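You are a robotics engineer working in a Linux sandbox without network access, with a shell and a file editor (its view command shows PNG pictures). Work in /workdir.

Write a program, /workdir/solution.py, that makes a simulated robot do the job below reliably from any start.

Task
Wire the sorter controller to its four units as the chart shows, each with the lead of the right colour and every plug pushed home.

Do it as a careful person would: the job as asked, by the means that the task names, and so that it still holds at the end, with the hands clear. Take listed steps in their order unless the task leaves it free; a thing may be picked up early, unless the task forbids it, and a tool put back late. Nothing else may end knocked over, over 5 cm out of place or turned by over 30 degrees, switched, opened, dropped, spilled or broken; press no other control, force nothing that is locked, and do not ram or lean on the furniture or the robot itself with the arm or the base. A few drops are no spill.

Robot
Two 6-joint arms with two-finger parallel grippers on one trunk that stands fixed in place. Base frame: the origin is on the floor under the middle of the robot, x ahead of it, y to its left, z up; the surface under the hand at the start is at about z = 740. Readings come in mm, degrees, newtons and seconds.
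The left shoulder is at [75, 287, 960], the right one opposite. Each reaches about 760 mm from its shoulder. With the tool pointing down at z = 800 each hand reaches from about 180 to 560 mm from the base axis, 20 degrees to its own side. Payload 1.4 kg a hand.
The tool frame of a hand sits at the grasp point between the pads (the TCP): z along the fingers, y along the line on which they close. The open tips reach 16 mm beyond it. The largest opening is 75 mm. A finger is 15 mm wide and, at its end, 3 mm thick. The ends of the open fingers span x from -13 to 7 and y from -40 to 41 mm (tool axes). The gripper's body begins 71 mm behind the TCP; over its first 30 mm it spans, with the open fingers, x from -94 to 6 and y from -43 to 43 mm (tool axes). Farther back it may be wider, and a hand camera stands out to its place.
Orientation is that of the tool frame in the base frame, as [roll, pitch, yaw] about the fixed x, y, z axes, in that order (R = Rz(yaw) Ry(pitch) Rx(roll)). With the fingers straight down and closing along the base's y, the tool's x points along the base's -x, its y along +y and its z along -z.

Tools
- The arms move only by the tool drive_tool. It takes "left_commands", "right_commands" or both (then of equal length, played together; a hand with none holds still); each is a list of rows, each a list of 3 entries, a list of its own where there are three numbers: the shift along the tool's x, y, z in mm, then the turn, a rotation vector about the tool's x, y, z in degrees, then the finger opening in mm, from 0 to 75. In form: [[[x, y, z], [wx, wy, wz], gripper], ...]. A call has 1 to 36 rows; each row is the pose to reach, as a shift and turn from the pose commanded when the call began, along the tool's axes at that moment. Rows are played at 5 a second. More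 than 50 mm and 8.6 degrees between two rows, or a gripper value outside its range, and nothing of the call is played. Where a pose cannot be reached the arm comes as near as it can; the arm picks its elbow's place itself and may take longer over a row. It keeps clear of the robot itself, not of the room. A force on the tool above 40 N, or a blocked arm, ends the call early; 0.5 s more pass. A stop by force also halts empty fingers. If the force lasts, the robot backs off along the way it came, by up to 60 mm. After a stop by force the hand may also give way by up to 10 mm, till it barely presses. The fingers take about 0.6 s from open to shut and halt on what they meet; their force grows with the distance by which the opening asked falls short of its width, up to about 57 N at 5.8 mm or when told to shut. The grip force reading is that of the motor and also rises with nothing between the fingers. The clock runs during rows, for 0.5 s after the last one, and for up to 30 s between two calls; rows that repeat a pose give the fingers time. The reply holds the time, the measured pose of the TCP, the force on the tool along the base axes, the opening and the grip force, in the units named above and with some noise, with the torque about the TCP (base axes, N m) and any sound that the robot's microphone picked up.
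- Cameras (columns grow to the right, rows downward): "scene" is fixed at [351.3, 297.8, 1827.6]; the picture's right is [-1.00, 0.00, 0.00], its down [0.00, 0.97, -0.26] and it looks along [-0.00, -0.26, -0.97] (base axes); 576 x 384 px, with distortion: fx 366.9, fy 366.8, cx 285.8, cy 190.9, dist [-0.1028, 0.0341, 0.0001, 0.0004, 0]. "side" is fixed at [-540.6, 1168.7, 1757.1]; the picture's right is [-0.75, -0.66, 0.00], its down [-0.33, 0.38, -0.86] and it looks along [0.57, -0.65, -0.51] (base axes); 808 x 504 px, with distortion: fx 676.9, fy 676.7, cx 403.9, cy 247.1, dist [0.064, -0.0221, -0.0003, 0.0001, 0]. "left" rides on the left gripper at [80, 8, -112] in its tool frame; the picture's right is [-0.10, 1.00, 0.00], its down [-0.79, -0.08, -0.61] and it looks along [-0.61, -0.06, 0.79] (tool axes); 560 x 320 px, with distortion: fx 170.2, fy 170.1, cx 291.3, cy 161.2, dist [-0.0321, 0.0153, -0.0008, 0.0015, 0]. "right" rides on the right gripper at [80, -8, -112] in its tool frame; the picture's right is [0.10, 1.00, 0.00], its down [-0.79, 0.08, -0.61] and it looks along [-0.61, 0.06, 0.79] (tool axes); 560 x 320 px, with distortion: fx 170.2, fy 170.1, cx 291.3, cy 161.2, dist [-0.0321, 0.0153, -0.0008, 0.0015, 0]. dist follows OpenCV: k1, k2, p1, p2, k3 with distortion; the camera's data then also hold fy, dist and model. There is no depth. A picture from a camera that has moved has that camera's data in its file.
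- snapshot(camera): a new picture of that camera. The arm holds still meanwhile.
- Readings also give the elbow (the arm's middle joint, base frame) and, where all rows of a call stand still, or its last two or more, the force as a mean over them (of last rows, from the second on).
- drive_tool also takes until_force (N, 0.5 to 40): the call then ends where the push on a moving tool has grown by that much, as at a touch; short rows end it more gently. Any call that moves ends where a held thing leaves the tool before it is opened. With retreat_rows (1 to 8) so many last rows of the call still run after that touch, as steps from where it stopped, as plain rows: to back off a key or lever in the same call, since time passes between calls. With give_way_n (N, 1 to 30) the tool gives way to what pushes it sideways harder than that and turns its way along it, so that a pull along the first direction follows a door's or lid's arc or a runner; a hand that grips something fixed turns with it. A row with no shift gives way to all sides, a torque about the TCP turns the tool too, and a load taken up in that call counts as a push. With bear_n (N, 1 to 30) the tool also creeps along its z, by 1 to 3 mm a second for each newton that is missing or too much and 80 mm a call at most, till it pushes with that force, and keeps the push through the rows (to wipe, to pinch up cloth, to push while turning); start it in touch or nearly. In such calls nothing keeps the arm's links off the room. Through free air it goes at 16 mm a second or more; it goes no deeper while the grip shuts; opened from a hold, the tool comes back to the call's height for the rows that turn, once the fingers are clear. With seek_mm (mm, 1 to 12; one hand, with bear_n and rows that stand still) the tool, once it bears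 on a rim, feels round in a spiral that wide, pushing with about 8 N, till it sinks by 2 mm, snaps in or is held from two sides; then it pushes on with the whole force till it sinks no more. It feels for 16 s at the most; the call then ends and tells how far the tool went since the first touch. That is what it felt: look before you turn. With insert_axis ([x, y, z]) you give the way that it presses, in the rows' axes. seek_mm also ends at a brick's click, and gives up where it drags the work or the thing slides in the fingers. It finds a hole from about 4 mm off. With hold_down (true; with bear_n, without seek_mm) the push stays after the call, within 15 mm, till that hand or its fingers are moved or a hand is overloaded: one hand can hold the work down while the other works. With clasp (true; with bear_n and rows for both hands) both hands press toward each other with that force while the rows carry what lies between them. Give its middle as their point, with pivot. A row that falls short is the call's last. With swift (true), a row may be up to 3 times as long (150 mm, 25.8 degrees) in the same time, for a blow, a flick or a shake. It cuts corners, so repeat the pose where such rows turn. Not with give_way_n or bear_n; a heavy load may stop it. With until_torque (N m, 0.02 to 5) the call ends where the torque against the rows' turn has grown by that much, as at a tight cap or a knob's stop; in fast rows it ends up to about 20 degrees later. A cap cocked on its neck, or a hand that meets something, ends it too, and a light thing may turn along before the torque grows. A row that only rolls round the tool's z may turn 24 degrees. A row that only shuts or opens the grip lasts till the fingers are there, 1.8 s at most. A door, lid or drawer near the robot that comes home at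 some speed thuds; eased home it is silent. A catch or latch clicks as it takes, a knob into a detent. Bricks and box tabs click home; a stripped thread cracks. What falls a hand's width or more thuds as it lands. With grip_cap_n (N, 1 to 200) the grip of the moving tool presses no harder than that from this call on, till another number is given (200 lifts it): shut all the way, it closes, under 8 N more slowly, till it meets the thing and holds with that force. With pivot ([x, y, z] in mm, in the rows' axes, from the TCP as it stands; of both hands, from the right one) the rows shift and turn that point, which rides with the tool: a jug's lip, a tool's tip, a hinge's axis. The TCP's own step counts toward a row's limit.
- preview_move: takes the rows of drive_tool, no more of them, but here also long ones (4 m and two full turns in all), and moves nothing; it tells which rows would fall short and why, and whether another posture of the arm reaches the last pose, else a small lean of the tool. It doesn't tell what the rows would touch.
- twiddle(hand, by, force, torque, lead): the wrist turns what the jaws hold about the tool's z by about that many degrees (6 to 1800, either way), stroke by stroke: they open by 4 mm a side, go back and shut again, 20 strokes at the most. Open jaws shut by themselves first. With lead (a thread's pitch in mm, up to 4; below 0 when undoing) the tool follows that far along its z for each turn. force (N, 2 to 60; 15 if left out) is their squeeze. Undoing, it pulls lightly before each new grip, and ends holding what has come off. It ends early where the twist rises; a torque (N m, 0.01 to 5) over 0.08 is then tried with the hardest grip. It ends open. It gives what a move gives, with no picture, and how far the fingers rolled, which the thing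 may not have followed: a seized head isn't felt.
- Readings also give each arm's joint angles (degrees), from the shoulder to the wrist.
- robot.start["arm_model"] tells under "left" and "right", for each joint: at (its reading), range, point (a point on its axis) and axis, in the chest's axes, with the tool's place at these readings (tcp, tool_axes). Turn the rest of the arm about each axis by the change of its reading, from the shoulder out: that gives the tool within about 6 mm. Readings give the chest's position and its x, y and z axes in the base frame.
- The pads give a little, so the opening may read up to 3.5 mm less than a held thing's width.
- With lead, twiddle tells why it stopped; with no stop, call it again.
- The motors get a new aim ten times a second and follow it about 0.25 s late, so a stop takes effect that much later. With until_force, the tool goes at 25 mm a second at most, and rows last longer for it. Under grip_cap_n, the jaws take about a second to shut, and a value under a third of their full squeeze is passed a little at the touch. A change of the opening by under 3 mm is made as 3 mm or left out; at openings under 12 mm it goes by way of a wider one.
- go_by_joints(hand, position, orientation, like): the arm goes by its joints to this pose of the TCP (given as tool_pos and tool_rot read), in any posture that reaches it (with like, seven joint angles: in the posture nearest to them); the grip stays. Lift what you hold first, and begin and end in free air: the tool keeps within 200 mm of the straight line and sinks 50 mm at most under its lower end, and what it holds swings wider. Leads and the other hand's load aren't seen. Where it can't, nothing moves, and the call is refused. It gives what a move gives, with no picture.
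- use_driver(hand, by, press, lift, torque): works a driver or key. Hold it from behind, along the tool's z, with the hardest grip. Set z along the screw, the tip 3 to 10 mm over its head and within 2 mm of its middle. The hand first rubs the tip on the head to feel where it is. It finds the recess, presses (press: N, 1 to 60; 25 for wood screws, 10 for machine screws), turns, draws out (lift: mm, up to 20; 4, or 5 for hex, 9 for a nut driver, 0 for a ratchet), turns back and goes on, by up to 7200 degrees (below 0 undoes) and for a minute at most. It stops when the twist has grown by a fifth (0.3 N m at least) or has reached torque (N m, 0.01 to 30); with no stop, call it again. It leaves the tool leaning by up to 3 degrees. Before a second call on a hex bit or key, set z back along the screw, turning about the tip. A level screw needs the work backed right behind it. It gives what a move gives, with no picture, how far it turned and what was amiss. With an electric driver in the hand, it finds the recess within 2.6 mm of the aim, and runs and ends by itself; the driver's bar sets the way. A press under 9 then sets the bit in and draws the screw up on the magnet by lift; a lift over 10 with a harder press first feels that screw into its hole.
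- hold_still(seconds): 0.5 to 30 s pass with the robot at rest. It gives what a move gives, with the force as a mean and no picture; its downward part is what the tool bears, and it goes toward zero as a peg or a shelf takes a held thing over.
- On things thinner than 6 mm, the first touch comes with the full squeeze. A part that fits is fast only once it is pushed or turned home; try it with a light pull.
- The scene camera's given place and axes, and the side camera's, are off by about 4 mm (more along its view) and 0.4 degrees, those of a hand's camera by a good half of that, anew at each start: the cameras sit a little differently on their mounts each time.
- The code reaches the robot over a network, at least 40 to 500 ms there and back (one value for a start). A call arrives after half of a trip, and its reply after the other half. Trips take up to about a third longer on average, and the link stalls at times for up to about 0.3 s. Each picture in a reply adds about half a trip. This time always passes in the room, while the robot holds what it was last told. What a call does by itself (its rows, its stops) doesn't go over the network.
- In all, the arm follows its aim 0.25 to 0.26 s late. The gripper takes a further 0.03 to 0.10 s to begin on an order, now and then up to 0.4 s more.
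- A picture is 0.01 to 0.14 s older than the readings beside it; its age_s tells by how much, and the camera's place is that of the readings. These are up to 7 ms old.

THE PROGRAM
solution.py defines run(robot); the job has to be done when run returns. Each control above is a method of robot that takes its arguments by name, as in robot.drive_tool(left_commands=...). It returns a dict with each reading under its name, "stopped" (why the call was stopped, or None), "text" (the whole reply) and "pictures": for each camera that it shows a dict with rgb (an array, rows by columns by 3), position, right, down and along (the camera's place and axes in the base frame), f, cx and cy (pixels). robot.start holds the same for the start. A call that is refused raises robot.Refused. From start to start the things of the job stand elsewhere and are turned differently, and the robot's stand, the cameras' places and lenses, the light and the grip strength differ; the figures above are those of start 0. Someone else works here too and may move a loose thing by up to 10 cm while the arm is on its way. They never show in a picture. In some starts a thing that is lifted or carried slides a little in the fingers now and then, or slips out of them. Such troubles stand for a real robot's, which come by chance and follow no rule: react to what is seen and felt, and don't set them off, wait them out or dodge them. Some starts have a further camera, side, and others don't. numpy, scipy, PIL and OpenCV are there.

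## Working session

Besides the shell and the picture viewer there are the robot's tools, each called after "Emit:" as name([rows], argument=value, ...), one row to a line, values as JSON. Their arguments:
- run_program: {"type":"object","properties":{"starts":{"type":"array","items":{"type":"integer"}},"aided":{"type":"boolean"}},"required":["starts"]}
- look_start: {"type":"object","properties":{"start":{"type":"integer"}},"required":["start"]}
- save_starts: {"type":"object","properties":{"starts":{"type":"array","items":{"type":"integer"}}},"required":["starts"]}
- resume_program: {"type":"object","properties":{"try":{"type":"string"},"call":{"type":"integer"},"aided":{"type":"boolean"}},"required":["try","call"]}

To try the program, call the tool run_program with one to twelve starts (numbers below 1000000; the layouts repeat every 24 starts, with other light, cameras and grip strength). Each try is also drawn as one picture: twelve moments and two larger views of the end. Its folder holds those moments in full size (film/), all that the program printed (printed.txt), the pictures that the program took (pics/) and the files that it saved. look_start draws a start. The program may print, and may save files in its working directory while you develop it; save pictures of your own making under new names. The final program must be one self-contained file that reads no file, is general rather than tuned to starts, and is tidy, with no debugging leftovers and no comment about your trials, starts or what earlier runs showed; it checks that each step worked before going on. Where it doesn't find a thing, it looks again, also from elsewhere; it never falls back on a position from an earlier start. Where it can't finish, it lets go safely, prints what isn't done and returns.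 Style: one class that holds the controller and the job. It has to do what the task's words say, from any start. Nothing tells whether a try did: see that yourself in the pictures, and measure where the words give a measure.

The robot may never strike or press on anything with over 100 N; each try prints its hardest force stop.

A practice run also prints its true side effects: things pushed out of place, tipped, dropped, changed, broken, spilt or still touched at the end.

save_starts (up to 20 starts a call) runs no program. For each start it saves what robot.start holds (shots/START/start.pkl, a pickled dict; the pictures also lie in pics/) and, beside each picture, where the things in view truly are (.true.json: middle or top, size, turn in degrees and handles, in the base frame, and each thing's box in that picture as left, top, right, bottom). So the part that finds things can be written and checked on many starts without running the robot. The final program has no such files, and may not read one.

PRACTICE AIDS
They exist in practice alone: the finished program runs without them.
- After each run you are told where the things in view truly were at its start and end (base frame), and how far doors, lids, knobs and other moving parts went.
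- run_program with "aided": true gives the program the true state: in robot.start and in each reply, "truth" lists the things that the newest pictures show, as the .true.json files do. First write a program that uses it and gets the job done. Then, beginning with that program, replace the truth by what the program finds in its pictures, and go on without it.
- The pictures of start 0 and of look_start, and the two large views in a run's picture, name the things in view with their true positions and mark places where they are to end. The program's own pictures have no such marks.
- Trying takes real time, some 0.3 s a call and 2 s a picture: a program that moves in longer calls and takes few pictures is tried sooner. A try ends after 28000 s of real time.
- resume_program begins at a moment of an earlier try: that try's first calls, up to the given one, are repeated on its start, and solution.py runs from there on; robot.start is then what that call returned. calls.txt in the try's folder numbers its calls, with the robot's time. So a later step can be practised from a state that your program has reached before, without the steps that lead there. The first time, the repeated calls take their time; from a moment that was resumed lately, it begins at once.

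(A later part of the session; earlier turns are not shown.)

```bash
cd /workdir && sed -n 1,560p v/final_026.py
```

```text
"""Wires the sorter controller to its four units as the wiring chart shows.

Units are millimetres and degrees; poses are 4 x 4 matrices. The world is the frame of
the row of boxes: its origin lies on the bench under the middle of the controller's
front, x points into the boxes, y to the left and z up. The arms' readings are several
degrees off, so every hand picture is matched to the row and corrects them.
"""
from collections import Counter, defaultdict
from itertools import product
from types import SimpleNamespace

import cv2
import numpy as np
from scipy.linalg import expm
from scipy.spatial.transform import Rotation


class SorterWiring:
    """The controller of both arms and the wiring job."""

    HANDS = ("left", "right")
    CHART = {"white": ("A", "BELT"), "yellow": ("B", "SENSOR"),
             "blue": ("C", "COUNTER"), "red": ("D", "GATES")}
    BENCH_Z = 740.0

    # Boxes: middle along the row, width, depth, height, colour.
    BOXES = ((290.0, 75.6, 57.6, 73.4, "black"), (185.0, 75.6, 57.6, 73.4, "orange"),
             (0.0, 215.8, 65.5, 77.4, "grey"), (-185.0, 75.6, 57.6, 73.4, "green"),
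             (-290.0, 75.6, 57.6, 73.4, "blue"))
    SOCKETS = {"SENSOR": 290.0, "GATES": 185.0, "A": 75.0, "B": 25.0,
               "C": -25.0, "D": -75.0, "BELT": -185.0, "COUNTER": -290.0}
    SOCKET_Z = 37.8
    HUES = {"red": (2, 13), "orange": (24, 11), "yellow": (47, 14),
            "green": (140, 35), "blue": (220, 22)}

    # A plug's frame lies in the middle of its body's front, with x along its pin.
    BODY = np.array([28.0, 16.0, 14.0])
    PIN = {"white": 10.0, "red": 10.0, "yellow": 13.0, "blue": 13.0}
    ROUND = ("white", "red")

    # Corners of a finger in the tool frame, y counted from its pad.
    FINGER = np.array([(7, 0, 16), (7, 2.5, 16), (-6, 0, 15), (-6, 2.5, 15), (6, 7, -11),
                       (6, 24, -48), (6, 24, -66), (6, 0, -66), (-46, 0, -27),
                       (-46, 8, -27), (-80, 0, -66), (-80, 24, -66)], float)
    FINGERTIP = np.array([7.0, 0.0, 16.0])
    HAND_BLOCKS = (((-94, -43, -101), (6, 43, -71)), ((-60, -45, -200), (35, 45, -101)),
                   ((40, -32, -136), (102, 32, -90)))
    TILT = 38.0
    GRIP = np.array([-23.0, 0.0, -6.5])  # of the fingertips, in a plug's frame
    FRONT_GRIP = 14  # so much farther ahead for a plug whose rear lies against another
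    BARE_GRIP = 15.45  # the opening reads less than this on a plug alone
    EDGE_GRIP = ((17.5, 20.5), (18, 40))  # the opening on a plug that stands on an edge, and its roll
    APPROACH = ((25, 95), (18, 42), (6, 18))  # back and up from there
    SWEEP = ((0, 22), (-27, 20), (-27, 4), (5, 4))  # the same, for the way that shoves a lead off the grip
    # Tilts of the hand and slants of its approach; the later ones reach nearer to the robot.
    STANCES = ((38, 1), (38, 0), (31, 0), (22, 0), (12, 0), (3, 0), (-6, 0))
    STAND_OFF = (-42, 0, -7)  # of a plug before its socket
    SAG = ((0, 9, 25, 60, 120, 200), (45, 70, 84, 97, 104, 118))  # a lead's course from a socket: aside, back
    # The way that hangs a lead free and lays it out: x, the share of the way to its unit, z and the hand's tilt.
    HOIST = ((-85, 0, 60, 30), (-70, 0, 300, 80), (-10, 1, 480, 88), (-70, 1, 330, 80), (-65, 0, 90, 38))
    CARRY_HEIGHT = 72.0
    FREE_HEIGHT = 112.0
    ROBOT_FRONT = (162.0, 905.0)  # x and top of the robot's own frame, in the base frame
    # The hand stays out of the bench behind the row and beyond its ends, where other things stand.
    KEEP_OUT = (((95, -350, 0), (400, 350, 400)), ((-20, 508, 0), (400, 900, 36)),
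                ((-20, -900, 0), (400, -512, 50)), ((-200, -900, 0), (0, -580, 50)))
    SEARCH = [(x, y) for x in (-150, 20) for y in (-400, -260, -128, 0, 128, 260, 400)]
    HOME = 1.2  # a plug that stands out farther than this is not home
    SNUG = 0.65  # beyond this it gets one more push at the end
    MOST_FAILURES = 10
    MOST_PUSHES = 8
    MOST_LAYINGS = 3
    MOST_STEPS = 60

    # How far each joint trails its command: with the way it turns, and regardless of it.
    FRICTION = np.array([0.22, 0.65, 0.45, 0.42, 0.38, 0.24])
    STIFFNESS = np.array([80.0, 80, 80, 10, 10, 10])  # N m for each radian
    MOST_GIVE = 43.0  # if the hand is bent farther from its command, the arm counts as blocked
    DROOP = np.array([-0.08, -0.12, -0.05, 0.0, -0.05, -0.06])

    def __init__(self, robot):
        self.robot = robot
        self.reading = robot.start
        self.row = np.eye(4)
        self.arms = {hand: self.new_arm(hand) for hand in self.HANDS}
        self.loose = {colour: [] for colour in self.CHART}
        self.seated = {}  # how far the plug in each filled socket stands out
        self.latched = set()  # the sockets that were heard to snap
        self.waits_for = {}  # for whose sake a socket was emptied again
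        self.failures, self.misses, self.shifts = Counter(), Counter(), Counter()
        self.rescues, self.layings, self.pushes = Counter(), Counter(), Counter()
        self.tried_at = {socket: [] for socket in self.SOCKETS}  # where its plug lay at earlier tries
        self.pushed_from = {socket: [] for socket in self.SOCKETS}  # how far it stood out before each push
        self.heard = set()

    # ------------------------------------------------------------------ geometry

    @staticmethod
    def pose(position=(0, 0, 0), yaw=0.0, pitch=0.0, roll=0.0):
        """A pose from a position and angles; a positive pitch raises the x axis."""
        matrix = np.eye(4)
        matrix[:3, :3] = Rotation.from_euler("xyz", [roll, -pitch, yaw], degrees=True).as_matrix()
        matrix[:3, 3] = position
        return matrix

    @staticmethod
    def angles(pose):
        """Yaw, pitch and roll of a pose."""
        roll, pitch, yaw = Rotation.from_matrix(pose[:3, :3]).as_euler("xyz", degrees=True)
        return np.array([yaw, -pitch, roll])

    @staticmethod
    def apply(pose, points):
        return np.asarray(points, float) @ pose[:3, :3].T + pose[:3, 3]

    @staticmethod
    def screw(twist):
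        """The motion of a twist: three turns in radians, then three shifts."""
        a, b, c, x, y, z = twist
        return expm(np.array([[0, -c, b, x], [c, 0, -a, y], [-b, a, 0, z], [0, 0, 0, 0]], float))

    @staticmethod
    def unit(vectors):
        return vectors / (np.linalg.norm(vectors, axis=-1, keepdims=True) + 1e-9)

    @staticmethod
    def grid(*axes):
        return np.stack(np.meshgrid(*axes, indexing="ij"), -1).reshape(-1, len(axes))

    def hand_pose(self, tip, yaw=0.0, tilt=None, roll=0.0):
        """The tool pose that has the fingertips at a point, leaning forward by the tilt."""
        level = self.pose(tip, yaw, 0, roll)
        lean = self.pose(pitch=self.TILT if tilt is None else tilt)
        return level @ lean @ np.diag([-1.0, 1, -1, 1]) @ self.pose(-self.FINGERTIP)

    def row_solids(self):
        return [(np.array([0, y - width / 2, 0]), np.array([depth, y + width / 2, height]))
                for y, width, depth, height, _ in self.BOXES]

    def body_solid(self):
        return self.BODY * [-1, -0.5, -0.5], self.BODY * [0, 0.5, 0.5]

    @staticmethod
    def behind(solids, eye, points, inset=2.0):
        """Which points are hidden from the eye by any of the solids."""
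        sight = eye - points + 1e-9
        hidden = np.zeros(len(points), bool)
        for low, high in solids:
            one, other = (low + inset - points) / sight, (high - inset - points) / sight
            enter, leave = np.minimum(one, other).max(1), np.maximum(one, other).min(1)
            hidden |= (enter < leave) & (leave > 0) & (enter < 1)
        return hidden

    # ------------------------------------------------------------------ arm model

    def new_arm(self, hand):
        """An arm's geometry and the estimate of how far its readings are off.

        The error's terms are six joint offsets, the sag of two joints, a shift of
        the arm's foot, and a turn and a shift that hold near the last picture only.
        """
        model = self.robot.start["arm_model"][hand]
        chest = np.array(self.robot.start["chest position"], float)
        joints = [i for i, (low, high) in enumerate(model["range"]) if high > low]
        home = np.eye(4)
        home[:3, :3] = Rotation.from_matrix(np.array(model["tool_axes"]).T).as_matrix()
        home[:3, 3] = chest + model["tcp"]
        spread = np.r_[np.radians([1.0, 2, 2, 3, 3, 3, 1.5, 1]), 10, 10, 3, np.zeros(6)]
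        return SimpleNamespace(
            joints=joints, home=home, at=np.array(model["at"])[joints],
            limits=np.array(model["range"])[joints], points=np.array(model["point"])[joints] + chest,
            axes=self.unit(np.array(model["axis"])[joints]), error=np.zeros(17),
            doubt=np.diag(spread ** 2), last_seen=np.zeros(3), parked=False, adrift=False,
            commanded=self.read_pose(hand), opening=min(75.0, self.reading[hand + "_width"]))

    def read_pose(self, hand):
        """The tool's pose in the base frame as the motors read it."""
        roll, pitch, yaw = self.reading[hand + "_tool_rot"]
        return self.pose(self.reading[hand + "_tool_pos"], yaw, -pitch, roll)

    def read_joints(self, hand):
        return np.array(self.reading[hand + "_joint angles"], float)[self.arms[hand].joints]

    def chain(self, hand, joints):
        """Tool pose, joint axes and points on them, in the base frame."""
        arm = self.arms[hand]
        turns = Rotation.from_rotvec(arm.axes * (joints - arm.at)[:, None], degrees=True).as_matrix()
        moved, axes, points = np.eye(4), [], []
        for axis, point, turn in zip(arm.axes, arm.points, turns):
            axes.append(moved[:3, :3] @ axis)
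            points.append(self.apply(moved, point))
            step = np.eye(4)
            step[:3, :3], step[:3, 3] = turn, point - turn @ point
            moved = moved @ step
        return moved @ arm.home, np.array(axes), np.array(points)

    def solve_joints(self, hand, target, joints=(0.0, 30, 110, 0, 90, 0)):
        """Joint angles for a base-frame tool pose, and by how much they miss it."""
        limits = self.arms[hand].limits
        joints = np.array(joints)
        for _ in range(25):
            tool, axes, points = self.chain(hand, joints)
            turn = Rotation.from_matrix(target[:3, :3] @ tool[:3, :3].T).as_rotvec()
            miss = np.r_[200 * turn, target[:3, 3] - tool[:3, 3]]
            if np.linalg.norm(miss) < 0.02:
                break
            slope = np.c_[200 * axes, np.cross(axes, tool[:3, 3] - points)].T
            step = np.degrees(np.linalg.solve(slope.T @ slope + 50 * np.eye(6), slope.T @ miss))
            step /= max(1.0, np.abs(step).max() / 25)
            joints = np.clip(joints + step, limits[:, 0], limits[:, 1])
        return joints, np.linalg.norm(miss)

    def error_terms(self, hand, joints):
        """The world twist that each term of the arm's error causes."""
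        tool, axes, points = self.chain(hand, joints)
        to_world = np.linalg.inv(self.row)
        axes, points = axes @ to_world[:3, :3].T, self.apply(to_world, points)
        tcp = self.apply(to_world, tool[:3, 3])
        offsets = np.c_[axes, np.cross(points, axes)]
        load = np.sum(np.cross(points[4] - points, [0, 0, -1]) * axes, 1) / 400
        shifts = np.c_[np.zeros((3, 3)), np.eye(3)]
        turns = np.c_[np.eye(3), np.cross(tcp, np.eye(3))]
        return np.vstack([offsets, (offsets * load[:, None])[1:3], shifts, turns, shifts]).T

    def correction(self, hand, joints):
        """What turns a base-frame pose as read into the true pose in the world."""
        twist = self.error_terms(hand, joints) @ self.arms[hand].error
        return self.screw(twist) @ np.linalg.inv(self.row)

    def tool(self, hand):
        """The true pose of the tool."""
        return self.correction(hand, self.read_joints(hand)) @ self.read_pose(hand)

    def as_read(self, hand, target):
        """The pose that the motors read when the tool truly has the target pose."""
        aim = self.row @ target
        for _ in range(2):
            aim = np.linalg.inv(self.correction(hand, self.solve_joints(hand, aim)[0])) @ target
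        return aim

    # ------------------------------------------------------------------ motion

    @staticmethod
    def line(start, end, step):
        """Poses in even steps after the start, up to and with the end."""
        shift = end[:3, 3] - start[:3, 3]
        turn = Rotation.from_matrix(start[:3, :3].T @ end[:3, :3]).as_rotvec(degrees=True)
        count = int(max(1, np.ceil(np.linalg.norm(shift) / step),
                        np.ceil(np.linalg.norm(turn) / min(8.0, step / 6 + 1.5))))
        poses = np.tile(start, (count, 1, 1))
        shares = np.arange(1, count + 1)[:, None] / count
        poses[:, :3, :3] = start[:3, :3] @ Rotation.from_rotvec(shares * turn, degrees=True).as_matrix()
        poses[:, :3, 3] += shares * shift
        return list(poses)

    def play(self, hand, poses, **options):
        """Drives through base-frame poses; tells whether nothing stopped the arm."""
        arm = self.arms[hand]
        for first in range(0, len(poses), 36):
            part = poses[first:first + 36]
            steps = [np.linalg.inv(arm.commanded) @ pose for pose in part]
            rows = [[step[:3, 3].tolist(), Rotation.from_matrix(step[:3, :3]).as_rotvec(degrees=True).tolist(),
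                     float(arm.opening)] for step in steps]
            self.reading = self.robot.drive_tool(**{hand + "_commands": rows}, **options)
            self.heard |= {sound for sound in ("snap", "pop") if sound in str(self.reading.get("heard"))}
            arm.commanded, arm.parked = part[-1], False
            if self.reading["stopped"] or "out of reach" in self.reading["text"]:
                arm.commanded, arm.adrift = self.read_pose(hand), True
                return False
        return True

    def resync(self, hand):
        """After a stop the commanded pose is known only roughly; this sets it anew, in free air."""
        arm, pose = self.arms[hand], self.read_pose(hand)
        try:
            self.reading = self.robot.go_by_joints(
                hand=hand, position=list(self.reading[hand + "_tool_pos"]),
                orientation=list(self.reading[hand + "_tool_rot"]), like=list(self.reading[hand + "_joint angles"]))
        except self.robot.Refused:
            pass
        arm.commanded, arm.adrift = pose, False

    def follow(self, hand, path, forces=None, point=(0, 0, 0), **options):
        """Drives along base-frame poses, pushing at a point of the tool with a force for each.

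        The joints are soft and have friction, so each is commanded ahead by what it
        trails and by what it gives under the force.
        """
        arm = self.arms[hand]
        joints = self.solve_joints(hand, self.read_pose(hand), self.read_joints(hand))[0]
        slack = self.solve_joints(hand, arm.commanded, joints)[0] - joints - self.DROOP
< truncated lines 292-303 >
...d, 48.0)
        return self.play(hand, commands[1:], **options)

    def move(self, hand, *targets, step=25.0, **options):
        """Takes the tool through world poses along straight lines."""
        path = [self.read_pose(hand)]
        for target in targets:
            path += self.line(path[-1], self.as_read(hand, target), step)
        return self.follow(hand, path[1:] + path[-1:], **options)

    def press(self, hand, poses, pushes, point):
        """Goes through world poses near by, pushing toward the boxes with so many newtons in each."""
        to_base = np.linalg.inv(self.correction(hand, self.read_joints(hand)))
        return self.follow(hand, to_base @ np.array(poses), np.outer(pushes, to_base[:3, 0]), point)

    def set_fingers(self, hand, opening, **options):
        self.arms[hand].opening = opening
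        if not self.play(hand, [self.arms[hand].commanded] * 3, **options):
            self.play(hand, [self.arms[hand].commanded] * 3, **options)

    def tip(self, hand):
        return self.apply(self.tool(hand), self.FINGERTIP)

    def way_up(self, hand):
        """The poses, if any, that take a low hand back from the boxes and up to where it is free."""
        x, _, z = self.tip(hand)
        if z > self.FREE_HEIGHT - 15:
            return []
        poses = [self.pose((np.clip(-50 - x, -20, 0) - back, 0, self.FREE_HEIGHT - z)) @ self.tool(hand)
                 for back in range(0, 81, 20)]
        return [max(poses, key=lambda pose: min(self.ease(hand, pose), -6))]

    def park(self, hand):
        """Takes a hand to its own side, high and clear of the work."""
        arm, place = self.arms[hand], (340, 470 if hand == "left" else -470, self.BENCH_Z + 210)
        for _ in range(3):
            if not arm.parked:
                arm.parked = self.rise_and_move(hand, np.linalg.inv(self.row) @ self.hand_pose(place, 0, 20))

    def rise_and_move(self, hand, target):
        """Takes the empty hand up and then to a pose in free air; tells whether it got there."""
        if self.arms[hand].adrift:
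            if self.way_up(hand):
                self.move(hand, *self.way_up(hand))
            self.resync(hand)
        return self.move(hand, *self.way_up(hand), target, step=40)

    def travel(self, hand, target, opening):
        """Takes the empty hand to a pose in free air, with the other one out of the way."""
        self.park(self.HANDS[1 - self.HANDS.index(hand)])
        if self.way_up(hand):
            self.move(hand, *self.way_up(hand))
        self.arms[hand].opening = opening
        return self.rise_and_move(hand, target)

    # ------------------------------------------------------------------ pictures

    def take(self, camera):
        """A new picture; its pose is the camera's in the base frame as given."""
        picture = self.robot.snapshot(camera=camera)["pictures"][camera]
        pose = np.eye(4)
        axes = np.array([picture["right"], picture["down"], picture["along"]], float).T
        pose[:3, :3], pose[:3, 3] = Rotation.from_matrix(axes).as_matrix(), picture["position"]
        rgb = np.asarray(picture["rgb"], np.float32) / 255
        return SimpleNamespace(
            pose=pose, rgb=rgb, tone=cv2.GaussianBlur(np.sqrt(rgb), (0, 0), 0.5),
            focus=np.array([picture["f"], picture.get("fy", picture["f"])]),
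            centre=np.array([picture["cx"], picture["cy"]]),
            dist=np.array(picture.get("dist", np.zeros(5)), float),
            free=np.ones(rgb.shape[:2], np.float32), colours={})

    @staticmethod
    def project(view, points):
        """Pixels of points in the camera's frame; those far out of view go to -1000."""
        depth = np.maximum(points[..., 2], 1e-3)
        x, y = points[..., 0] / depth, points[..., 1] / depth
        k1, k2, p1, p2, k3 = view.dist
        r = np.minimum(x * x + y * y, 1e3)
        scale = 1 + r * (k1 + r * (k2 + r * k3))
        bent = np.stack([x * scale + 2 * p1 * x * y + p2 * (r + 2 * x * x),
                         y * scale + p1 * (r + 2 * y * y) + 2 * p2 * x * y], -1)
        seen = (points[..., 2] > 5) & (r < 2.5 * np.sum((view.centre / view.focus) ** 2))
        return np.where(seen[..., None], bent * view.focus + view.centre, -1000.0)

    def pixels(self, view, points):
        return self.project(view, self.apply(np.linalg.inv(view.pose), points))

    def on_plane(self, view, pixels, height):
        """Where the rays through pixels meet a level plane, and how far away that is."""
        matrix = np.array([[view.focus[0], 0, view.centre[0]], [0, view.focus[1], view.centre[1]], [0, 0, 1]])
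        flat = cv2.undistortPoints(np.float32(pixels).reshape(-1, 1, 2), matrix, view.dist).reshape(-1, 2)
        rays = np.c_[flat, np.ones(len(flat))] @ view.pose[:3, :3].T
        depth = (height - view.pose[2, 3]) / np.minimum(rays[:, 2], -0.02)
        return view.pose[:3, 3] + rays * depth[:, None], depth

    @staticmethod
    def sample(image, pixels, method=cv2.INTER_LINEAR):
        """The image's values at a list or a table of pixels; zero outside."""
        table = np.float32(pixels if pixels.ndim == 3 else pixels[:, None])
        if not table.size:
            return np.zeros(pixels.shape[:-1] + image.shape[2:], np.float32)
        values = cv2.remap(image, table[..., 0], table[..., 1], method)
        return values if pixels.ndim == 3 else values[:, 0]

    @staticmethod
    def paint(image, pixels, value):
        """Fills the convex hull of the pixels."""
        pixels = pixels[pixels[:, 0] > -999]
        if len(pixels) > 2:
            cv2.fillConvexPoly(image, cv2.convexHull(np.int32(np.round(pixels * 8))), value, cv2.LINE_8, 3)

    def paint_solid(self, view, image, solid, value):
        self.paint(image, self.pixels(view, self.grid(*np.linspace(*solid, 5).T)), value)

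    def sort_colours(self, view, bench):
        """Maps of how well each pixel fits each colour, given the bench's pixels."""
        plain = np.median(view.rgb[bench], axis=0)
        balanced = cv2.GaussianBlur(view.rgb / plain, (0, 0), 0.6).astype(np.float32)
        hue, saturation, value = cv2.split(cv2.cvtColor(balanced, cv2.COLOR_RGB2HSV))
        vivid = np.clip((saturation - 0.25) / 0.2, 0, 1) * np.clip((value - 0.08) / 0.1, 0, 1)
        for name, (middle, width) in self.HUES.items():
            view.colours[name] = vivid * np.clip((width - np.abs((hue - middle + 180) % 360 - 180)) / 4, 0, 1)
        view.brightness, view.pale = balanced.mean(2), np.clip((0.25 - saturation) / 0.1, 0, 1)
        view.colours["black"] = (1 - vivid) * np.clip((0.55 - value) / 0.2, 0, 1)
        view.colours["grey"] = (1 - vivid) * np.clip((0.95 - value) / 0.15, 0, 1)

    # ------------------------------------------------------------------ fitting outlines

    def solid_edges(self, solid, radius, eye, spacing):
        """Points, directions and weights along the visible edges of a rounded box."""
        low, high = solid[0] + radius, solid[1] - radius
        found = []
        for axis, one, other in ((0, 1, 2), (1, 0, 2), (2, 0, 1)):
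            count = max(3, int((high[axis] - low[axis]) / spacing))
            share, side_a, side_b = self.grid((np.arange(count) + 1) / (count + 1), (-1, 1), (-1, 1)).T
            along = np.eye(3)[axis]
            face_a, face_b = np.outer(side_a, np.eye(3)[one]), np.outer(side_b, np.eye(3)[other])
            points = (low + high) / 2 + (high - low) / 2 * (face_a + face_b + np.outer(2 * share - 1, along))
            sight = self.unit(eye - points)
            facing = np.sort([np.sum(sight * face_a, 1), np.sum(sight * face_b, 1)], axis=0)
            rim = self.unit(np.cross(sight, along))
            rim *= np.sign(np.sum(rim * (face_a + face_b), 1))[:, None]
            outline = facing[0] < 0.04
            points += radius * np.where(outline[:, None], rim, self.unit(face_a + face_b))
            shown = (facing[1] > 0.1) & (outline | (facing[0] > 0.15))
            found.append(np.c_[points, np.tile(along, (len(points), 1)), np.where(outline, 1.0, 0.4)][shown])
        return np.vstack(found)

    def row_edges(self, eye, reach):
        """The boxes' visible edges; the sockets' rims too, once the search is narrow enough to tell them apart."""
        solids = self.row_solids()
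        edges = np.vstack([self.solid_edges(solid, 3.2, eye, 6.0) for solid in solids])
        if reach < 2.6:
            turn = np.arange(8) * np.pi / 4
            ring = np.c_[0 * turn, 2.7 * np.cos(turn), 2.7 * np.sin(turn), 0 * turn, -np.sin(turn), np.cos(turn)]
            slot = [(0, y, z, 0, 1, 0) for y in (-3.7, 0, 3.7) for z in (-4, 4)]
            slot += [(0, y, z, 0, 0, 1) for y in (-6.1, 6.1) for z in (-2, 0, 2)]
            for colour, names in self.CHART.items():
                shape = ring if colour in self.ROUND else np.array(slot)
                for name in names:
                    placed = shape + (0, self.SOCKETS[name], self.SOCKET_Z, 0, 0, 0)
                    edges = np.vstack([edges, np.c_[placed, np.ones(len(shape))]])
        return edges[~self.behind(solids, eye, edges[:, :3])]

    def plug_edges(self, eye, _reach):
        low, high = self.body_solid()
        return self.solid_edges((low + 0.2, high - 0.2), 1.2, eye, 1.5)

    def find_edges(self, view, pixels, normals, reach):
        """Offset and strength of the best edge along each pixel's normal."""
        offsets = np.arange(-reach - 1, reach + 1.01, 0.25)
        line = pixels[:, None] + offsets[:, None] * normals[:, None]
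        aside = normals[:, None, ::-1] * (-1, 1)
        profile = sum(self.sample(view.tone, line + k * aside, cv2.INTER_CUBIC) for k in (-1, 0, 1)) / 3
        slope, offsets = np.linalg.norm(profile[:, 4:] - profile[:, :-4], axis=2), offsets[3:-3]
        before, middle, after = slope[:, :-2], slope[:, 1:-1], slope[:, 2:]
        merit = np.where((middle >= after) & (middle > before), middle * np.exp(-0.7 * (offsets / reach) ** 2), 0)
        best = np.arange(len(merit)), merit.argmax(1)
        bend = np.minimum(before[best] - 2 * middle[best] + after[best], -1e-9)
        fine = np.clip(0.125 * (before[best] - after[best]) / bend, -0.25, 0.25)
        return offsets[best[1]] + fine, np.where(merit[best] > 0, middle[best], 0)

    def fit(self, view, edges_of, placed, prior, reaches, free=None):
        """Refines a thing's pose in the camera's frame until its edges match the picture.

        The prior is the covariance of a twist in the thing's own frame. The result holds
        the new pose, the information gained, the share of edge points that agree and their number.
        """
        free = view.free if free is None else free
        twist, gained, agree, count = np.zeros(6), np.zeros((6, 6)), 0.0, 0
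        stiffness = np.linalg.inv(prior)
        for reach in reaches:
            pose = placed @ self.screw(twist)
            edges = edges_of(np.linalg.inv(pose)[:3, 3], reach)
            pixels = self.project(view, self.apply(pose, edges[:, :3]))
            shown = self.sample(free, pixels) > 0.99
            edges, pixels, count = edges[shown], pixels[shown], int(shown.sum())
            if count < 6:
                break
            points = edges[:, :3]
            along = self.unit(self.project(view, self.apply(pose, points + 0.1 * edges[:, 3:6])) - pixels)
            normals = along[:, ::-1] * (-1, 1)
            offsets, strength = self.find_edges(view, pixels, normals, reach)
            weights = edges[:, 6] * np.clip((strength - 0.015) / 0.06, 0, 1)
            motions = [1e-4 * np.cross(axis, points) for axis in np.eye(3)] + list(1e-4 * np.eye(3))
            slope = np.stack([np.sum((self.project(view, self.apply(pose, points + motion)) - pixels) * normals, 1)
                              for motion in motions], 1) / 1e-4
            step = np.zeros(6)
            for _ in range(8):
                trust = weights / (1 + ((slope @ step - offsets) / (reach / 4)) ** 2) / (reach / 2) ** 2
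                gained = slope.T @ (slope * trust[:, None])
                step = np.linalg.solve(gained + stiffness, slope.T @ (trust * offsets) - stiffness @ twist)
            twist = twist + step
            close = (np.abs(slope @ step - offsets) < 0.7) & (strength > 0.025)
            agree = np.sum(close * edges[:, 6]) / np.sum(edges[:, 6])
        return SimpleNamespace(pose=placed @ self.screw(twist), gained=gained, agree=agree, count=count)

    # ------------------------------------------------------------------ finding the row

    def row_scores(self, view, candidates):
        """How well the boxes' colours are met for each camera pose among the candidates."""
        eye, solids = np.mean([pose[:3, 3] for pose in candidates], axis=0), self.row_solids()
        inverse = np.linalg.inv(np.array(candidates))
        scores = np.zeros(len(candidates))
        for (low, high), box in zip(solids, self.BOXES):
            share = self.grid(*[np.linspace(0, 1, 4)] * 3)
            points = low + (high - low) * share[np.any((share == 0) | (share == 1), axis=1)]
            points = points[~self.behind(solids, eye, points)]
            pixels = self.project(view, points @ inverse[:, :3, :3].transpose(0, 2, 1) + inverse[:, None, :3, 3])
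            match = np.where(view.free > 0, view.colours[box[4]], 0.4).astype(np.float32)
            weight = 1.0 if box[4] in self.HUES else 0.4
            if len(points):
                scores += weight * self.sample(cv2.GaussianBlur(match, (0, 0), 1.0), pixels).mean(1)
        return scores

    def find_row(self, camera):
        """Places the row of boxes in the base frame from a fixed camera's picture."""
        view = self.take(camera)
        bench = np.zeros(view.free.shape, np.uint8)
        self.paint_solid(view, bench, (np.array([380, -450, self.BENCH_Z]), np.array([650, 450, self.BENCH_Z])), 1)
        self.sort_colours(view, bench > 0)
        best = np.array([500.0, 0, 0])
        for span, step in (((160, 240, 12), (10, 10, 4)), ((12, 12, 3), (3, 3, 1))):
            options = best + self.grid(*[np.arange(-a, a + 0.1, b) for a, b in zip(span, step)])
            scores = self.row_scores(view, [np.linalg.inv(self.pose((x, y, self.BENCH_Z), yaw)) @ view.pose
                                            for x, y, yaw in options])
            best = options[scores.argmax()]
        row = self.pose((best[0], best[1], self.BENCH_Z), best[2])
        prior = np.diag([1e-4, 1e-4, 0.02, 6, 6, 0.01]) ** 2
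        found = self.fit(view, self.row_edges, np.linalg.inv(view.pose) @ row, prior, (3, 3, 3))
        return view.pose @ found.pose, scores.max()

    def hand_view(self, hand):
        """A hand camera's picture with its place on the tool and the gripper masked out."""
        view = self.take(hand)
        view.on_tool = np.linalg.inv(self.read_pose(hand)) @ view.pose
        view.pose = self.tool(hand) @ view.on_tool
        to_camera = np.linalg.inv(view.on_tool)
```

Emit:
run_program(starts=[156,157,158,159,160,161,162,163,164,165,166,167], aided=false)

```text
start 156: the program ran to its end; ended at 545 s after 276 calls; force stops 0; side effects: none; picture: runs/063_start156/film.png
truly, at the start (base frame, mm): yellow lead middle [305.0, 224.0, 717.0]; yellow plug middle [398.0, 406.0, 749.0], turned -92.0 degrees; yellow plug middle [382.0, 33.0, 749.0], turned -95.0 degrees; red lead middle [410.0, 169.0, 743.0]; red plug middle [439.0, 324.0, 747.0], turned -77.0 degrees; red plug middle [504.0, 42.0, 747.0], turned -77.0 degrees; white lead middle [338.0, -176.0, 743.0]; white plug middle [455.0, -2.0, 747.0], turned -102.0 degrees; white plug middle [398.0, -380.0, 747.0], turned -97.0 degrees; blue lead middle [421.0, -234.0, 743.0]; blue plug middle [482.0, -87.0, 747.0], turned -89.0 degrees; blue plug middle [489.0, -377.0, 747.0], turned -89.0 degrees
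truly, at the end (base frame, mm): yellow lead middle [398.0, 160.0, 757.0]; yellow plug middle [525.0, 295.0, 778.0], turned -89.0 degrees; yellow plug middle [526.0, 30.0, 778.0], turned -90.0 degrees; red lead middle [447.0, 60.0, 759.0]; red plug middle [524.0, 190.0, 778.0], turned -90.0 degrees; red plug middle [523.0, -70.0, 778.0], turned -89.0 degrees; white lead middle [397.0, -49.0, 755.0]; white plug middle [524.0, 80.0, 778.0], turned -90.0 degrees; white plug middle [523.0, -180.0, 777.0], turned -90.0 degrees; blue lead middle [449.0, -153.0, 758.0]; blue plug middle [525.0, -20.0, 778.0], turned -90.0 degrees; blue plug middle [526.0, -285.0, 778.0], turned -90.0 degrees; bearing ball middle [447.0, -613.0, 761.0], turned -90.0 degrees; bearing ball middle [489.0, -613.0, 761.0], turned -90.0 degrees; bearing ball middle [447.0, -655.0, 761.0], turned -90.0 degrees; sorting cup middle [543.0, -535.0, 762.0], turned -90.0 degrees
All eight plugs are home.

start 157: the program ran to its end; ended at 498 s after 306 calls; force stops 0; side effects: none; picture: runs/063_start157/film.png
truly, at the start (base frame, mm): yellow lead middle [364.0, 241.0, 744.0]; yellow plug middle [466.0, 428.0, 747.0], turned -94.0 degrees; yellow plug middle [445.0, 39.0, 747.0], turned -95.0 degrees; red lead middle [395.0, 250.0, 743.0]; red plug middle [515.0, 353.0, 747.0], turned -116.0 degrees; red plug middle [390.0, 97.0, 748.0], turned -111.0 degrees; white lead middle [296.0, -212.0, 743.0]; white plug middle [375.0, -14.0, 747.0], turned -88.0 degrees; white plug middle [392.0, -404.0, 747.0], turned -88.0 degrees; blue lead middle [327.0, -240.0, 743.0]; blue plug middle [350.0, -83.0, 747.0], turned -74.0 degrees; blue plug middle [428.0, -362.0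, 747.0], turned -74.0 degrees
truly, at the end (base frame, mm): yellow lead middle [348.0, 161.0, 756.0]; yellow plug middle [475.0, 295.0, 778.0], turned -90.0 degrees; yellow plug middle [475.0, 30.0, 778.0], turned -90.0 degrees; red lead middle [397.0, 59.0, 759.0]; red plug middle [474.0, 190.0, 777.0], turned -90.0 degrees; red plug middle [473.0, -70.0, 779.0], turned -89.0 degrees; white lead middle [347.0, -49.0, 756.0]; white plug middle [474.0, 80.0, 778.0], turned -90.0 degrees; white plug middle [474.0, -180.0, 778.0], turned -90.0 degrees; blue lead middle [399.0, -153.0, 758.0]; blue plug middle [475.0, -20.0, 778.0], turned -90.0 degrees; blue plug middle [475.0, -285.0, 778.0], turned -90.0 degrees; bearing ball middle [397.0, -613.0, 761.0], turned -90.0 degrees; sorting cup middle [493.0, -535.0, 762.0], turned -90.0 degrees; bearing ball middle [439.0, -613.0, 761.0], turned -90.0 degrees; bearing ball middle [397.0, -655.0, 761.0], turned -90.0 degrees
All eight plugs are home.

start 158: the program ran to its end; ended at 527 s after 288 calls; force stops 0; side effects: none; picture: runs/063_start158/film.png
truly, at the start (base frame, mm): yellow lead middle [311.0, 210.0, 743.0]; yellow plug middle [384.0, 411.0, 747.0], turned -85.0 degrees; yellow plug middle [415.0, 22.0, 747.0], turned -85.0 degrees; red lead middle [468.0, 325.0, 743.0]; red plug middle [583.0, 432.0, 747.0], turned -114.0 degrees; red plug middle [466.0, 167.0, 747.0], turned -114.0 degrees; white lead middle [336.0, -221.0, 743.0]; white plug middle [443.0, -36.0, 747.0], turned -96.0 degrees; white plug middle [403.0, -424.0, 747.0], turned -96.0 degrees; blue lead middle [364.0, -241.0, 743.0]; blue plug middle [428.0, -96.0, 747.0], turned -90.0 degrees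; blue plug middle [428.0, -386.0, 747.0], turned -90.0 degrees; wiring chart middle [712.0, -118.0, 873.0], turned -101.0 degrees
truly, at the end (base frame, mm): yellow lead middle [348.0, 167.0, 755.0]; yellow plug middle [476.0, 295.0, 778.0], turned -90.0 degrees; yellow plug middle [475.0, 30.0, 778.0], turned -90.0 degrees; red lead middle [392.0, 58.0, 767.0]; red plug middle [473.0, 189.0, 778.0], turned -88.0 degrees; red plug middle [474.0, -70.0, 778.0], turned -90.0 degrees; white lead middle [347.0, -53.0, 755.0]; white plug middle [474.0, 80.0, 778.0], turned -91.0 degrees; white plug middle [474.0, -180.0, 778.0], turned -90.0 degrees; blue lead middle [399.0, -153.0, 759.0]; blue plug middle [475.0, -20.0, 778.0], turned -90.0 degrees; blue plug middle [475.0, -285.0, 778.0], turned -90.0 degrees; bearing ball middle [397.0, -613.0, 761.0], turned -90.0 degrees; sorting cup middle [493.0, -535.0, 762.0], turned -90.0 degrees; bearing ball middle [439.0, -613.0, 761.0], turned -90.0 degrees; bearing ball middle [397.0, -655.0, 761.0], turned -90.0 degrees
All eight plugs are home.

start 159: the program ran to its end; ended at 514 s after 265 calls; force stops 0; side effects: none; picture: runs/063_start159/film.png
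truly, at the start (base frame, mm): yellow lead middle [260.0, 245.0, 720.0]; yellow plug middle [369.0, 421.0, 747.0], turned -98.0 degrees; yellow plug middle [311.0, 32.0, 751.0], turned -113.0 degrees; red lead middle [336.0, 225.0, 743.0]; red plug middle [384.0, 376.0, 747.0], turned -84.0 degrees; red plug middle [414.0, 87.0, 747.0], turned -84.0 degrees; white lead middle [392.0, -161.0, 743.0]; white plug middle [457.0, 43.0, 747.0], turned -84.0 degrees; white plug middle [500.0, -345.0, 747.0], turned -84.0 degrees; blue lead middle [312.0, -173.0, 743.0]; blue plug middle [400.0, -41.0, 747.0], turned -100.0 degrees; blue plug middle [351.0, -327.0, 747.0], turned -100.0 degrees
truly, at the end (base frame, mm): yellow lead middle [347.0, 164.0, 756.0]; yellow plug middle [474.0, 295.0, 778.0], turned -90.0 degrees; yellow plug middle [476.0, 30.0, 778.0], turned -90.0 degrees; red lead middle [393.0, 59.0, 768.0]; red plug middle [474.0, 190.0, 778.0], turned -90.0 degrees; red plug middle [473.0, -70.0, 778.0], turned -90.0 degrees; white lead middle [347.0, -51.0, 754.0]; white plug middle [474.0, 80.0, 778.0], turned -90.0 degrees; white plug middle [473.0, -180.0, 777.0], turned -90.0 degrees; blue lead middle [399.0, -153.0, 759.0]; blue plug middle [475.0, -20.0, 778.0], turned -90.0 degrees; blue plug middle [475.0, -285.0, 778.0], turned -90.0 degrees; bearing ball middle [397.0, -613.0, 761.0], turned -90.0 degrees; bearing ball middle [439.0, -613.0, 761.0], turned -90.0 degrees; sorting cup middle [493.0, -535.0, 762.0], turned -90.0 degrees; bearing ball middle [397.0, -655.0, 761.0], turned -90.0 degrees
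All eight plugs are home.

start 160: the program ran to its end; ended at 393 s after 246 calls; force stops 1, the hardest at 40 N; side effects: none; picture: runs/063_start160/film.png
truly, at the start (base frame, mm): yellow lead middle [347.0, 290.0, 743.0]; yellow plug middle [468.0, 467.0, 747.0], turned -100.0 degrees; yellow plug middle [403.0, 82.0, 747.0], turned -100.0 degrees; red lead middle [408.0, 210.0, 748.0]; red plug middle [470.0, 353.0, 747.0], turned -91.0 degrees; red plug middle [465.0, 63.0, 747.0], turned -91.0 degrees; white lead middle [374.0, -47.0, 743.0]; white plug middle [482.0, 137.0, 747.0], turned -96.0 degrees; white plug middle [439.0, -250.0, 747.0], turned -96.0 degrees; blue lead middle [453.0, -218.0, 743.0]; blue plug middle [501.0, -68.0, 747.0], turned -84.0 degrees; blue plug middle [530.0, -356.0, 747.0], turned -84.0 degrees
truly, at the end (base frame, mm): yellow lead middle [398.0, 212.0, 756.0]; yellow plug middle [525.0, 345.0, 778.0], turned -90.0 degrees; yellow plug middle [525.0, 80.0, 778.0], turned -90.0 degrees; red lead middle [457.0, 115.0, 776.0]; red plug middle [524.0, 240.0, 778.0], turned -90.0 degrees; red plug middle [524.0, -20.0, 778.0], turned -90.0 degrees; white lead middle [397.0, 1.0, 754.0]; white plug middle [524.0, 130.0, 778.0], turned -90.0 degrees; white plug middle [524.0, -130.0, 778.0], turned -90.0 degrees; blue lead middle [448.0, -102.0, 758.0]; blue plug middle [525.0, 30.0, 778.0], turned -90.0 degrees; blue plug middle [525.0, -235.0, 778.0], turned -91.0 degrees; bearing ball middle [447.0, -563.0, 761.0], turned -90.0 degrees; bearing ball middle [447.0, -605.0, 761.0], turned -90.0 degrees; bearing ball middle [489.0, -563.0, 761.0], turned -90.0 degrees; bearing ball middle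 [489.0, -605.0, 761.0], turned -90.0 degrees
All eight plugs are home.

start 161: the program ran to its end; ended at 379 s after 238 calls; force stops 0; side effects: none; picture: runs/063_start161/film.png
truly, at the start (base frame, mm): yellow lead middle [370.0, 317.0, 743.0]; yellow plug middle [473.0, 503.0, 747.0], turned -94.0 degrees; yellow plug middle [441.0, 114.0, 747.0], turned -95.0 degrees; red lead middle [320.0, 243.0, 744.0]; red plug middle [442.0, 336.0, 747.0], turned -122.0 degrees; red plug middle [316.0, 89.0, 747.0], turned -112.0 degrees; white lead middle [315.0, -31.0, 743.0]; white plug middle [409.0, 165.0, 747.0], turned -96.0 degrees; white plug middle [372.0, -223.0, 747.0], turned -96.0 degrees; blue lead middle [358.0, -180.0, 743.0]; blue plug middle [377.0, -17.0, 747.0], turned -71.0 degrees; blue plug middle [473.0, -291.0, 747.0], turned -71.0 degrees
truly, at the end (base frame, mm): yellow lead middle [348.0, 267.0, 755.0]; yellow plug middle [476.0, 395.0, 778.0], turned -90.0 degrees; yellow plug middle [476.0, 130.0, 778.0], turned -90.0 degrees; red lead middle [393.0, 160.0, 766.0]; red plug middle [474.0, 290.0, 778.0], turned -91.0 degrees; red plug middle [474.0, 30.0, 778.0], turned -90.0 degrees; white lead middle [361.0, 17.0, 757.0]; white plug middle [474.0, 180.0, 778.0], turned -89.0 degrees; white plug middle [474.0, -80.0, 778.0], turned -90.0 degrees; blue lead middle [394.0, -57.0, 763.0]; blue plug middle [475.0, 80.0, 778.0], turned -90.0 degrees; blue plug middle [475.0, -185.0, 778.0], turned -90.0 degrees; bearing ball middle [397.0, -513.0, 761.0], turned -90.0 degrees; bearing ball middle [397.0, -555.0, 761.0], turned -90.0 degrees; bearing ball middle [439.0, -513.0, 761.0], turned -90.0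 degrees; bearing ball middle [439.0, -555.0, 761.0], turned -90.0 degrees
All eight plugs are home.

start 162: the program ran to its end; ended at 437 s after 295 calls; force stops 0; side effects: none; picture: runs/063_start162/film.png
truly, at the start (base frame, mm): yellow lead middle [330.0, 200.0, 743.0]; yellow plug middle [456.0, 373.0, 747.0], turned -102.0 degrees; yellow plug middle [378.0, -9.0, 747.0], turned -102.0 degrees; red lead middle [370.0, 182.0, 743.0]; red plug middle [435.0, 327.0, 747.0], turned -91.0 degrees; red plug middle [431.0, 37.0, 747.0], turned -91.0 degrees; white lead middle [424.0, -271.0, 745.0]; white plug middle [446.0, -47.0, 747.0], turned -73.0 degrees; white plug middle [562.0, -419.0, 747.0], turned -73.0 degrees; blue lead middle [367.0, -303.0, 743.0]; blue plug middle [370.0, -145.0, 747.0], turned -67.0 degrees; blue plug middle [483.0, -412.0, 747.0], turned -67.0 degrees; scrap tray middle [558.0, 530.0, 755.0], turned -90.0 degrees; hand wheel middle [368.0, 735.0, 748.0], turned -90.0 degrees; wiring chart middle [695.0, -36.0, 873.0], turned -85.0 degrees
truly, at the end (base frame, mm): yellow lead middle [351.0, 103.0, 756.0]; yellow plug middle [476.0, 245.0, 778.0], turned -91.0 degrees; yellow plug middle [475.0, -21.0, 778.0], turned -89.0 degrees; red lead middle [395.0, 10.0, 765.0]; red plug middle [474.0, 140.0, 778.0], turned -90.0 degrees; red plug middle [474.0, -120.0, 778.0], turned -89.0 degrees; white lead middle [349.0, -115.0, 755.0]; white plug middle [474.0, 30.0, 778.0], turned -91.0 degrees; white plug middle [473.0, -230.0, 778.0], turned -90.0 degrees; blue lead middle [395.0, -203.0, 769.0]; blue plug middle [475.0, -70.0, 778.0], turned -91.0 degrees; blue plug middle [475.0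, -335.0, 778.0], turned -90.0 degrees; bearing ball middle [397.0, -663.0, 761.0], turned -90.0 degrees; sorting cup middle [493.0, -585.0, 762.0], turned -90.0 degrees; bearing ball middle [439.0, -663.0, 761.0], turned -90.0 degrees; bearing ball middle [397.0, -705.0, 761.0], turned -90.0 degrees
All eight plugs are home.

start 163: the program ran to its end; ended at 463 s after 278 calls; force stops 0; side effects: none; picture: runs/063_start163/film.png
truly, at the start (base frame, mm): yellow lead middle [363.0, 182.0, 743.0]; yellow plug middle [435.0, 384.0, 747.0], turned -85.0 degrees; yellow plug middle [468.0, -5.0, 747.0], turned -85.0 degrees; red lead middle [421.0, 200.0, 743.0]; red plug middle [477.0, 347.0, 747.0], turned -87.0 degrees; red plug middle [490.0, 58.0, 747.0], turned -87.0 degrees; white lead middle [329.0, -224.0, 741.0]; white plug middle [460.0, -56.0, 747.0], turned -104.0 degrees; white plug middle [366.0, -434.0, 747.0], turned -104.0 degrees; blue lead middle [461.0, -319.0, 743.0]; blue plug middle [463.0, -160.0, 747.0], turned -67.0 degrees; blue plug middle [577.0, -427.0, 747.0], turned -67.0 degrees; hand wheel middle [418.0, 735.0, 748.0], turned -90.0 degrees; scrap tray middle [608.0, 530.0, 755.0], turned -90.0 degrees
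truly, at the end (base frame, mm): yellow lead middle [402.0, 131.0, 756.0]; yellow plug middle [526.0, 245.0, 778.0], turned -90.0 degrees; yellow plug middle [525.0, -20.0, 778.0], turned -90.0 degrees; red lead middle [443.0, 10.0, 765.0]; red plug middle [524.0, 140.0, 778.0], turned -90.0 degrees; red plug middle [524.0, -120.0, 778.0], turned -90.0 degrees; white lead middle [399.0, -99.0, 754.0]; white plug middle [523.0, 30.0, 778.0], turned -90.0 degrees; white plug middle [524.0, -230.0, 778.0], turned -90.0 degrees; blue lead middle [449.0, -203.0, 758.0]; blue plug middle [525.0, -70.0, 778.0], turned -90.0 degrees; blue plug middle [525.0, -335.0, 778.0], turned -90.0 degrees; bearing ball middle [447.0, -663.0, 761.0], turned -90.0 degrees; sorting cup middle [543.0, -585.0, 762.0], turned -90.0 degrees; bearing ball middle [489.0, -663.0, 761.0], turned -90.0 degrees; bearing ball middle [447.0, -705.0, 761.0], turned -90.0 degrees
All eight plugs are home.

start 164: the program ran to its end; ended at 420 s after 234 calls; force stops 0; side effects: none; picture: runs/063_start164/film.png
truly, at the start (base frame, mm): yellow lead middle [335.0, 225.0, 743.0]; yellow plug middle [429.0, 418.0, 747.0], turned -91.0 degrees; yellow plug middle [419.0, 28.0, 747.0], turned -91.0 degrees; red lead middle [422.0, 160.0, 743.0]; red plug middle [455.0, 315.0, 747.0], turned -79.0 degrees; red plug middle [513.0, 30.0, 747.0], turned -78.0 degrees; white lead middle [362.0, -220.0, 743.0]; white plug middle [472.0, -37.0, 747.0], turned -97.0 degrees; white plug middle [426.0, -424.0, 747.0], turned -97.0 degrees; blue lead middle [375.0, -226.0, 743.0]; blue plug middle [438.0, -81.0, 747.0], turned -90.0 degrees; blue plug middle [440.0, -371.0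, 747.0], turned -90.0 degrees; bearing ball middle [447.0, -613.0, 761.0], turned -90.0 degrees; bearing ball middle [447.0, -655.0, 761.0], turned -90.0 degrees; bearing ball middle [489.0, -613.0, 761.0], turned -90.0 degrees; sorting cup middle [543.0, -535.0, 762.0], turned -90.0 degrees
truly, at the end (base frame, mm): yellow lead middle [398.0, 168.0, 754.0]; yellow plug middle [526.0, 295.0, 778.0], turned -90.0 degrees; yellow plug middle [525.0, 30.0, 778.0], turned -90.0 degrees; red lead middle [444.0, 60.0, 765.0]; red plug middle [524.0, 190.0, 778.0], turned -90.0 degrees; red plug middle [524.0, -70.0, 778.0], turned -90.0 degrees; white lead middle [471.0, -60.0, 756.0]; white plug middle [524.0, 80.0, 778.0], turned -90.0 degrees; white plug middle [524.0, -180.0, 778.0], turned -90.0 degrees; blue lead middle [449.0, -152.0, 758.0]; blue plug middle [525.0, -20.0, 778.0], turned -90.0 degrees; blue plug middle [525.0, -285.0, 778.0], turned -90.0 degrees; bearing ball middle [447.0, -613.0, 761.0], turned -90.0 degrees; bearing ball middle [489.0, -613.0, 761.0], turned -90.0 degrees; bearing ball middle [447.0, -655.0, 761.0], turned -90.0 degrees; sorting cup middle [543.0, -535.0, 762.0], turned -90.0 degrees
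All eight plugs are home.

start 165: the program ran to its end; ended at 388 s after 227 calls; force stops 0; side effects: none; picture: runs/063_start165/film.png
truly, at the start (base frame, mm): yellow lead middle [402.0, 199.0, 743.0]; yellow plug middle [526.0, 373.0, 747.0], turned -101.0 degrees; yellow plug middle [453.0, -10.0, 747.0], turned -101.0 degrees; red lead middle [423.0, 202.0, 743.0]; red plug middle [525.0, 323.0, 747.0], turned -107.0 degrees; red plug middle [442.0, 45.0, 747.0], turned -107.0 degrees; white lead middle [338.0, -317.0, 742.0]; white plug middle [380.0, -107.0, 747.0], turned -77.0 degrees; white plug middle [466.0, -488.0, 747.0], turned -77.0 degrees; blue lead middle [444.0, -326.0, 743.0]; blue plug middle [477.0, -171.0, 747.0], turned -78.0 degrees; blue plug middle [537.0, -455.0, 747.0], turned -78.0 degrees; bearing ball middle [447.0, -663.0, 761.0], turned -90.0 degrees; bearing ball middle [447.0, -705.0, 761.0], turned -90.0 degrees; bearing ball middle [489.0, -663.0, 761.0], turned -90.0 degrees; sorting cup middle [543.0, -585.0, 762.0], turned -90.0 degrees
truly, at the end (base frame, mm): yellow lead middle [399.0, 110.0, 755.0]; yellow plug middle [526.0, 245.0, 778.0], turned -90.0 degrees; yellow plug middle [525.0, -21.0, 778.0], turned -90.0 degrees; red lead middle [444.0, 10.0, 764.0]; red plug middle [524.0, 140.0, 778.0], turned -91.0 degrees; red plug middle [523.0, -120.0, 778.0], turned -90.0 degrees; white lead middle [397.0, -100.0, 756.0]; white plug middle [523.0, 30.0, 777.0], turned -90.0 degrees; white plug middle [524.0, -230.0, 778.0], turned -90.0 degrees; blue lead middle [449.0, -203.0, 758.0]; blue plug middle [525.0, -70.0, 778.0], turned -90.0 degrees; blue plug middle [525.0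, -335.0, 778.0], turned -90.0 degrees; bearing ball middle [447.0, -663.0, 761.0], turned -90.0 degrees; sorting cup middle [543.0, -585.0, 762.0], turned -90.0 degrees; bearing ball middle [489.0, -663.0, 761.0], turned -90.0 degrees; bearing ball middle [447.0, -705.0, 761.0], turned -90.0 degrees
All eight plugs are home.

start 166: the program ran to its end; ended at 669 s after 338 calls; force stops 0; side effects: none; picture: runs/063_start166/film.png
truly, at the start (base frame, mm): yellow lead middle [305.0, 229.0, 711.0]; yellow plug middle [392.0, 409.0, 750.0], turned -93.0 degrees; yellow plug middle [373.0, 22.0, 750.0], turned -111.0 degrees; red lead middle [485.0, 258.0, 743.0]; red plug middle [607.0, 359.0, 747.0], turned -117.0 degrees; red plug middle [476.0, 100.0, 747.0], turned -117.0 degrees; white lead middle [392.0, -253.0, 743.0]; white plug middle [423.0, -28.0, 747.0], turned -74.0 degrees; white plug middle [532.0, -402.0, 747.0], turned -74.0 degrees; blue lead middle [396.0, -225.0, 743.0]; blue plug middle [477.0, -88.0, 747.0], turned -96.0 degrees; blue plug middle [444.0, -376.0, 747.0], turned -96.0 degrees
truly, at the end (base frame, mm): yellow lead middle [400.0, 173.0, 755.0]; yellow plug middle [526.0, 295.0, 778.0], turned -90.0 degrees; yellow plug middle [525.0, 30.0, 778.0], turned -89.0 degrees; red lead middle [443.0, 59.0, 765.0]; red plug middle [524.0, 190.0, 778.0], turned -90.0 degrees; red plug middle [523.0, -70.0, 778.0], turned -90.0 degrees; white lead middle [398.0, -72.0, 756.0]; white plug middle [524.0, 80.0, 778.0], turned -90.0 degrees; white plug middle [524.0, -180.0, 778.0], turned -90.0 degrees; blue lead middle [449.0, -152.0, 758.0]; blue plug middle [525.0, -20.0, 778.0], turned -91.0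 degrees; blue plug middle [525.0, -285.0, 778.0], turned -91.0 degrees; bearing ball middle [447.0, -613.0, 761.0], turned -90.0 degrees; bearing ball middle [489.0, -613.0, 761.0], turned -90.0 degrees; bearing ball middle [447.0, -655.0, 761.0], turned -90.0 degrees; sorting cup middle [543.0, -535.0, 762.0], turned -90.0 degrees
All eight plugs are home.

start 167: the program ran to its end; ended at 584 s after 295 calls; force stops 0; side effects: none; picture: runs/063_start167/film.png
truly, at the start (base frame, mm): yellow lead middle [347.0, 209.0, 743.0]; yellow plug middle [416.0, 411.0, 747.0], turned -84.0 degrees; yellow plug middle [455.0, 23.0, 747.0], turned -84.0 degrees; red lead middle [365.0, 206.0, 743.0]; red plug middle [387.0, 362.0, 747.0], turned -75.0 degrees; red plug middle [464.0, 82.0, 747.0], turned -75.0 degrees; white lead middle [320.0, -221.0, 743.0]; white plug middle [418.0, -31.0, 747.0], turned -93.0 degrees; white plug middle [396.0, -420.0, 747.0], turned -93.0 degrees; blue lead middle [432.0, -277.0, 743.0]; blue plug middle [445.0, -119.0, 747.0], turned -70.0 degrees; blue plug middle [542.0, -392.0, 747.0], turned -70.0 degrees
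truly, at the end (base frame, mm): yellow lead middle [349.0, 165.0, 755.0]; yellow plug middle [476.0, 295.0, 778.0], turned -90.0 degrees; yellow plug middle [475.0, 30.0, 778.0], turned -90.0 degrees; red lead middle [395.0, 58.0, 768.0]; red plug middle [474.0, 190.0, 778.0], turned -91.0 degrees; red plug middle [473.0, -70.0, 778.0], turned -90.0 degrees; white lead middle [346.0, -51.0, 756.0]; white plug middle [474.0, 80.0, 777.0], turned -90.0 degrees; white plug middle [474.0, -180.0, 778.0], turned -90.0 degrees; blue lead middle [399.0, -153.0, 759.0]; blue plug middle [475.0, -20.0, 778.0], turned -90.0 degrees; blue plug middle [475.0, -285.0, 778.0], turned -90.0 degrees; bearing ball middle [397.0, -613.0, 761.0], turned -90.0 degrees; sorting cup middle [493.0, -535.0, 762.0], turned -90.0 degrees; bearing ball middle [439.0, -613.0, 761.0], turned -90.0 degrees; bearing ball middle [397.0, -655.0, 761.0], turned -90.0 degrees
All eight plugs are home.
```

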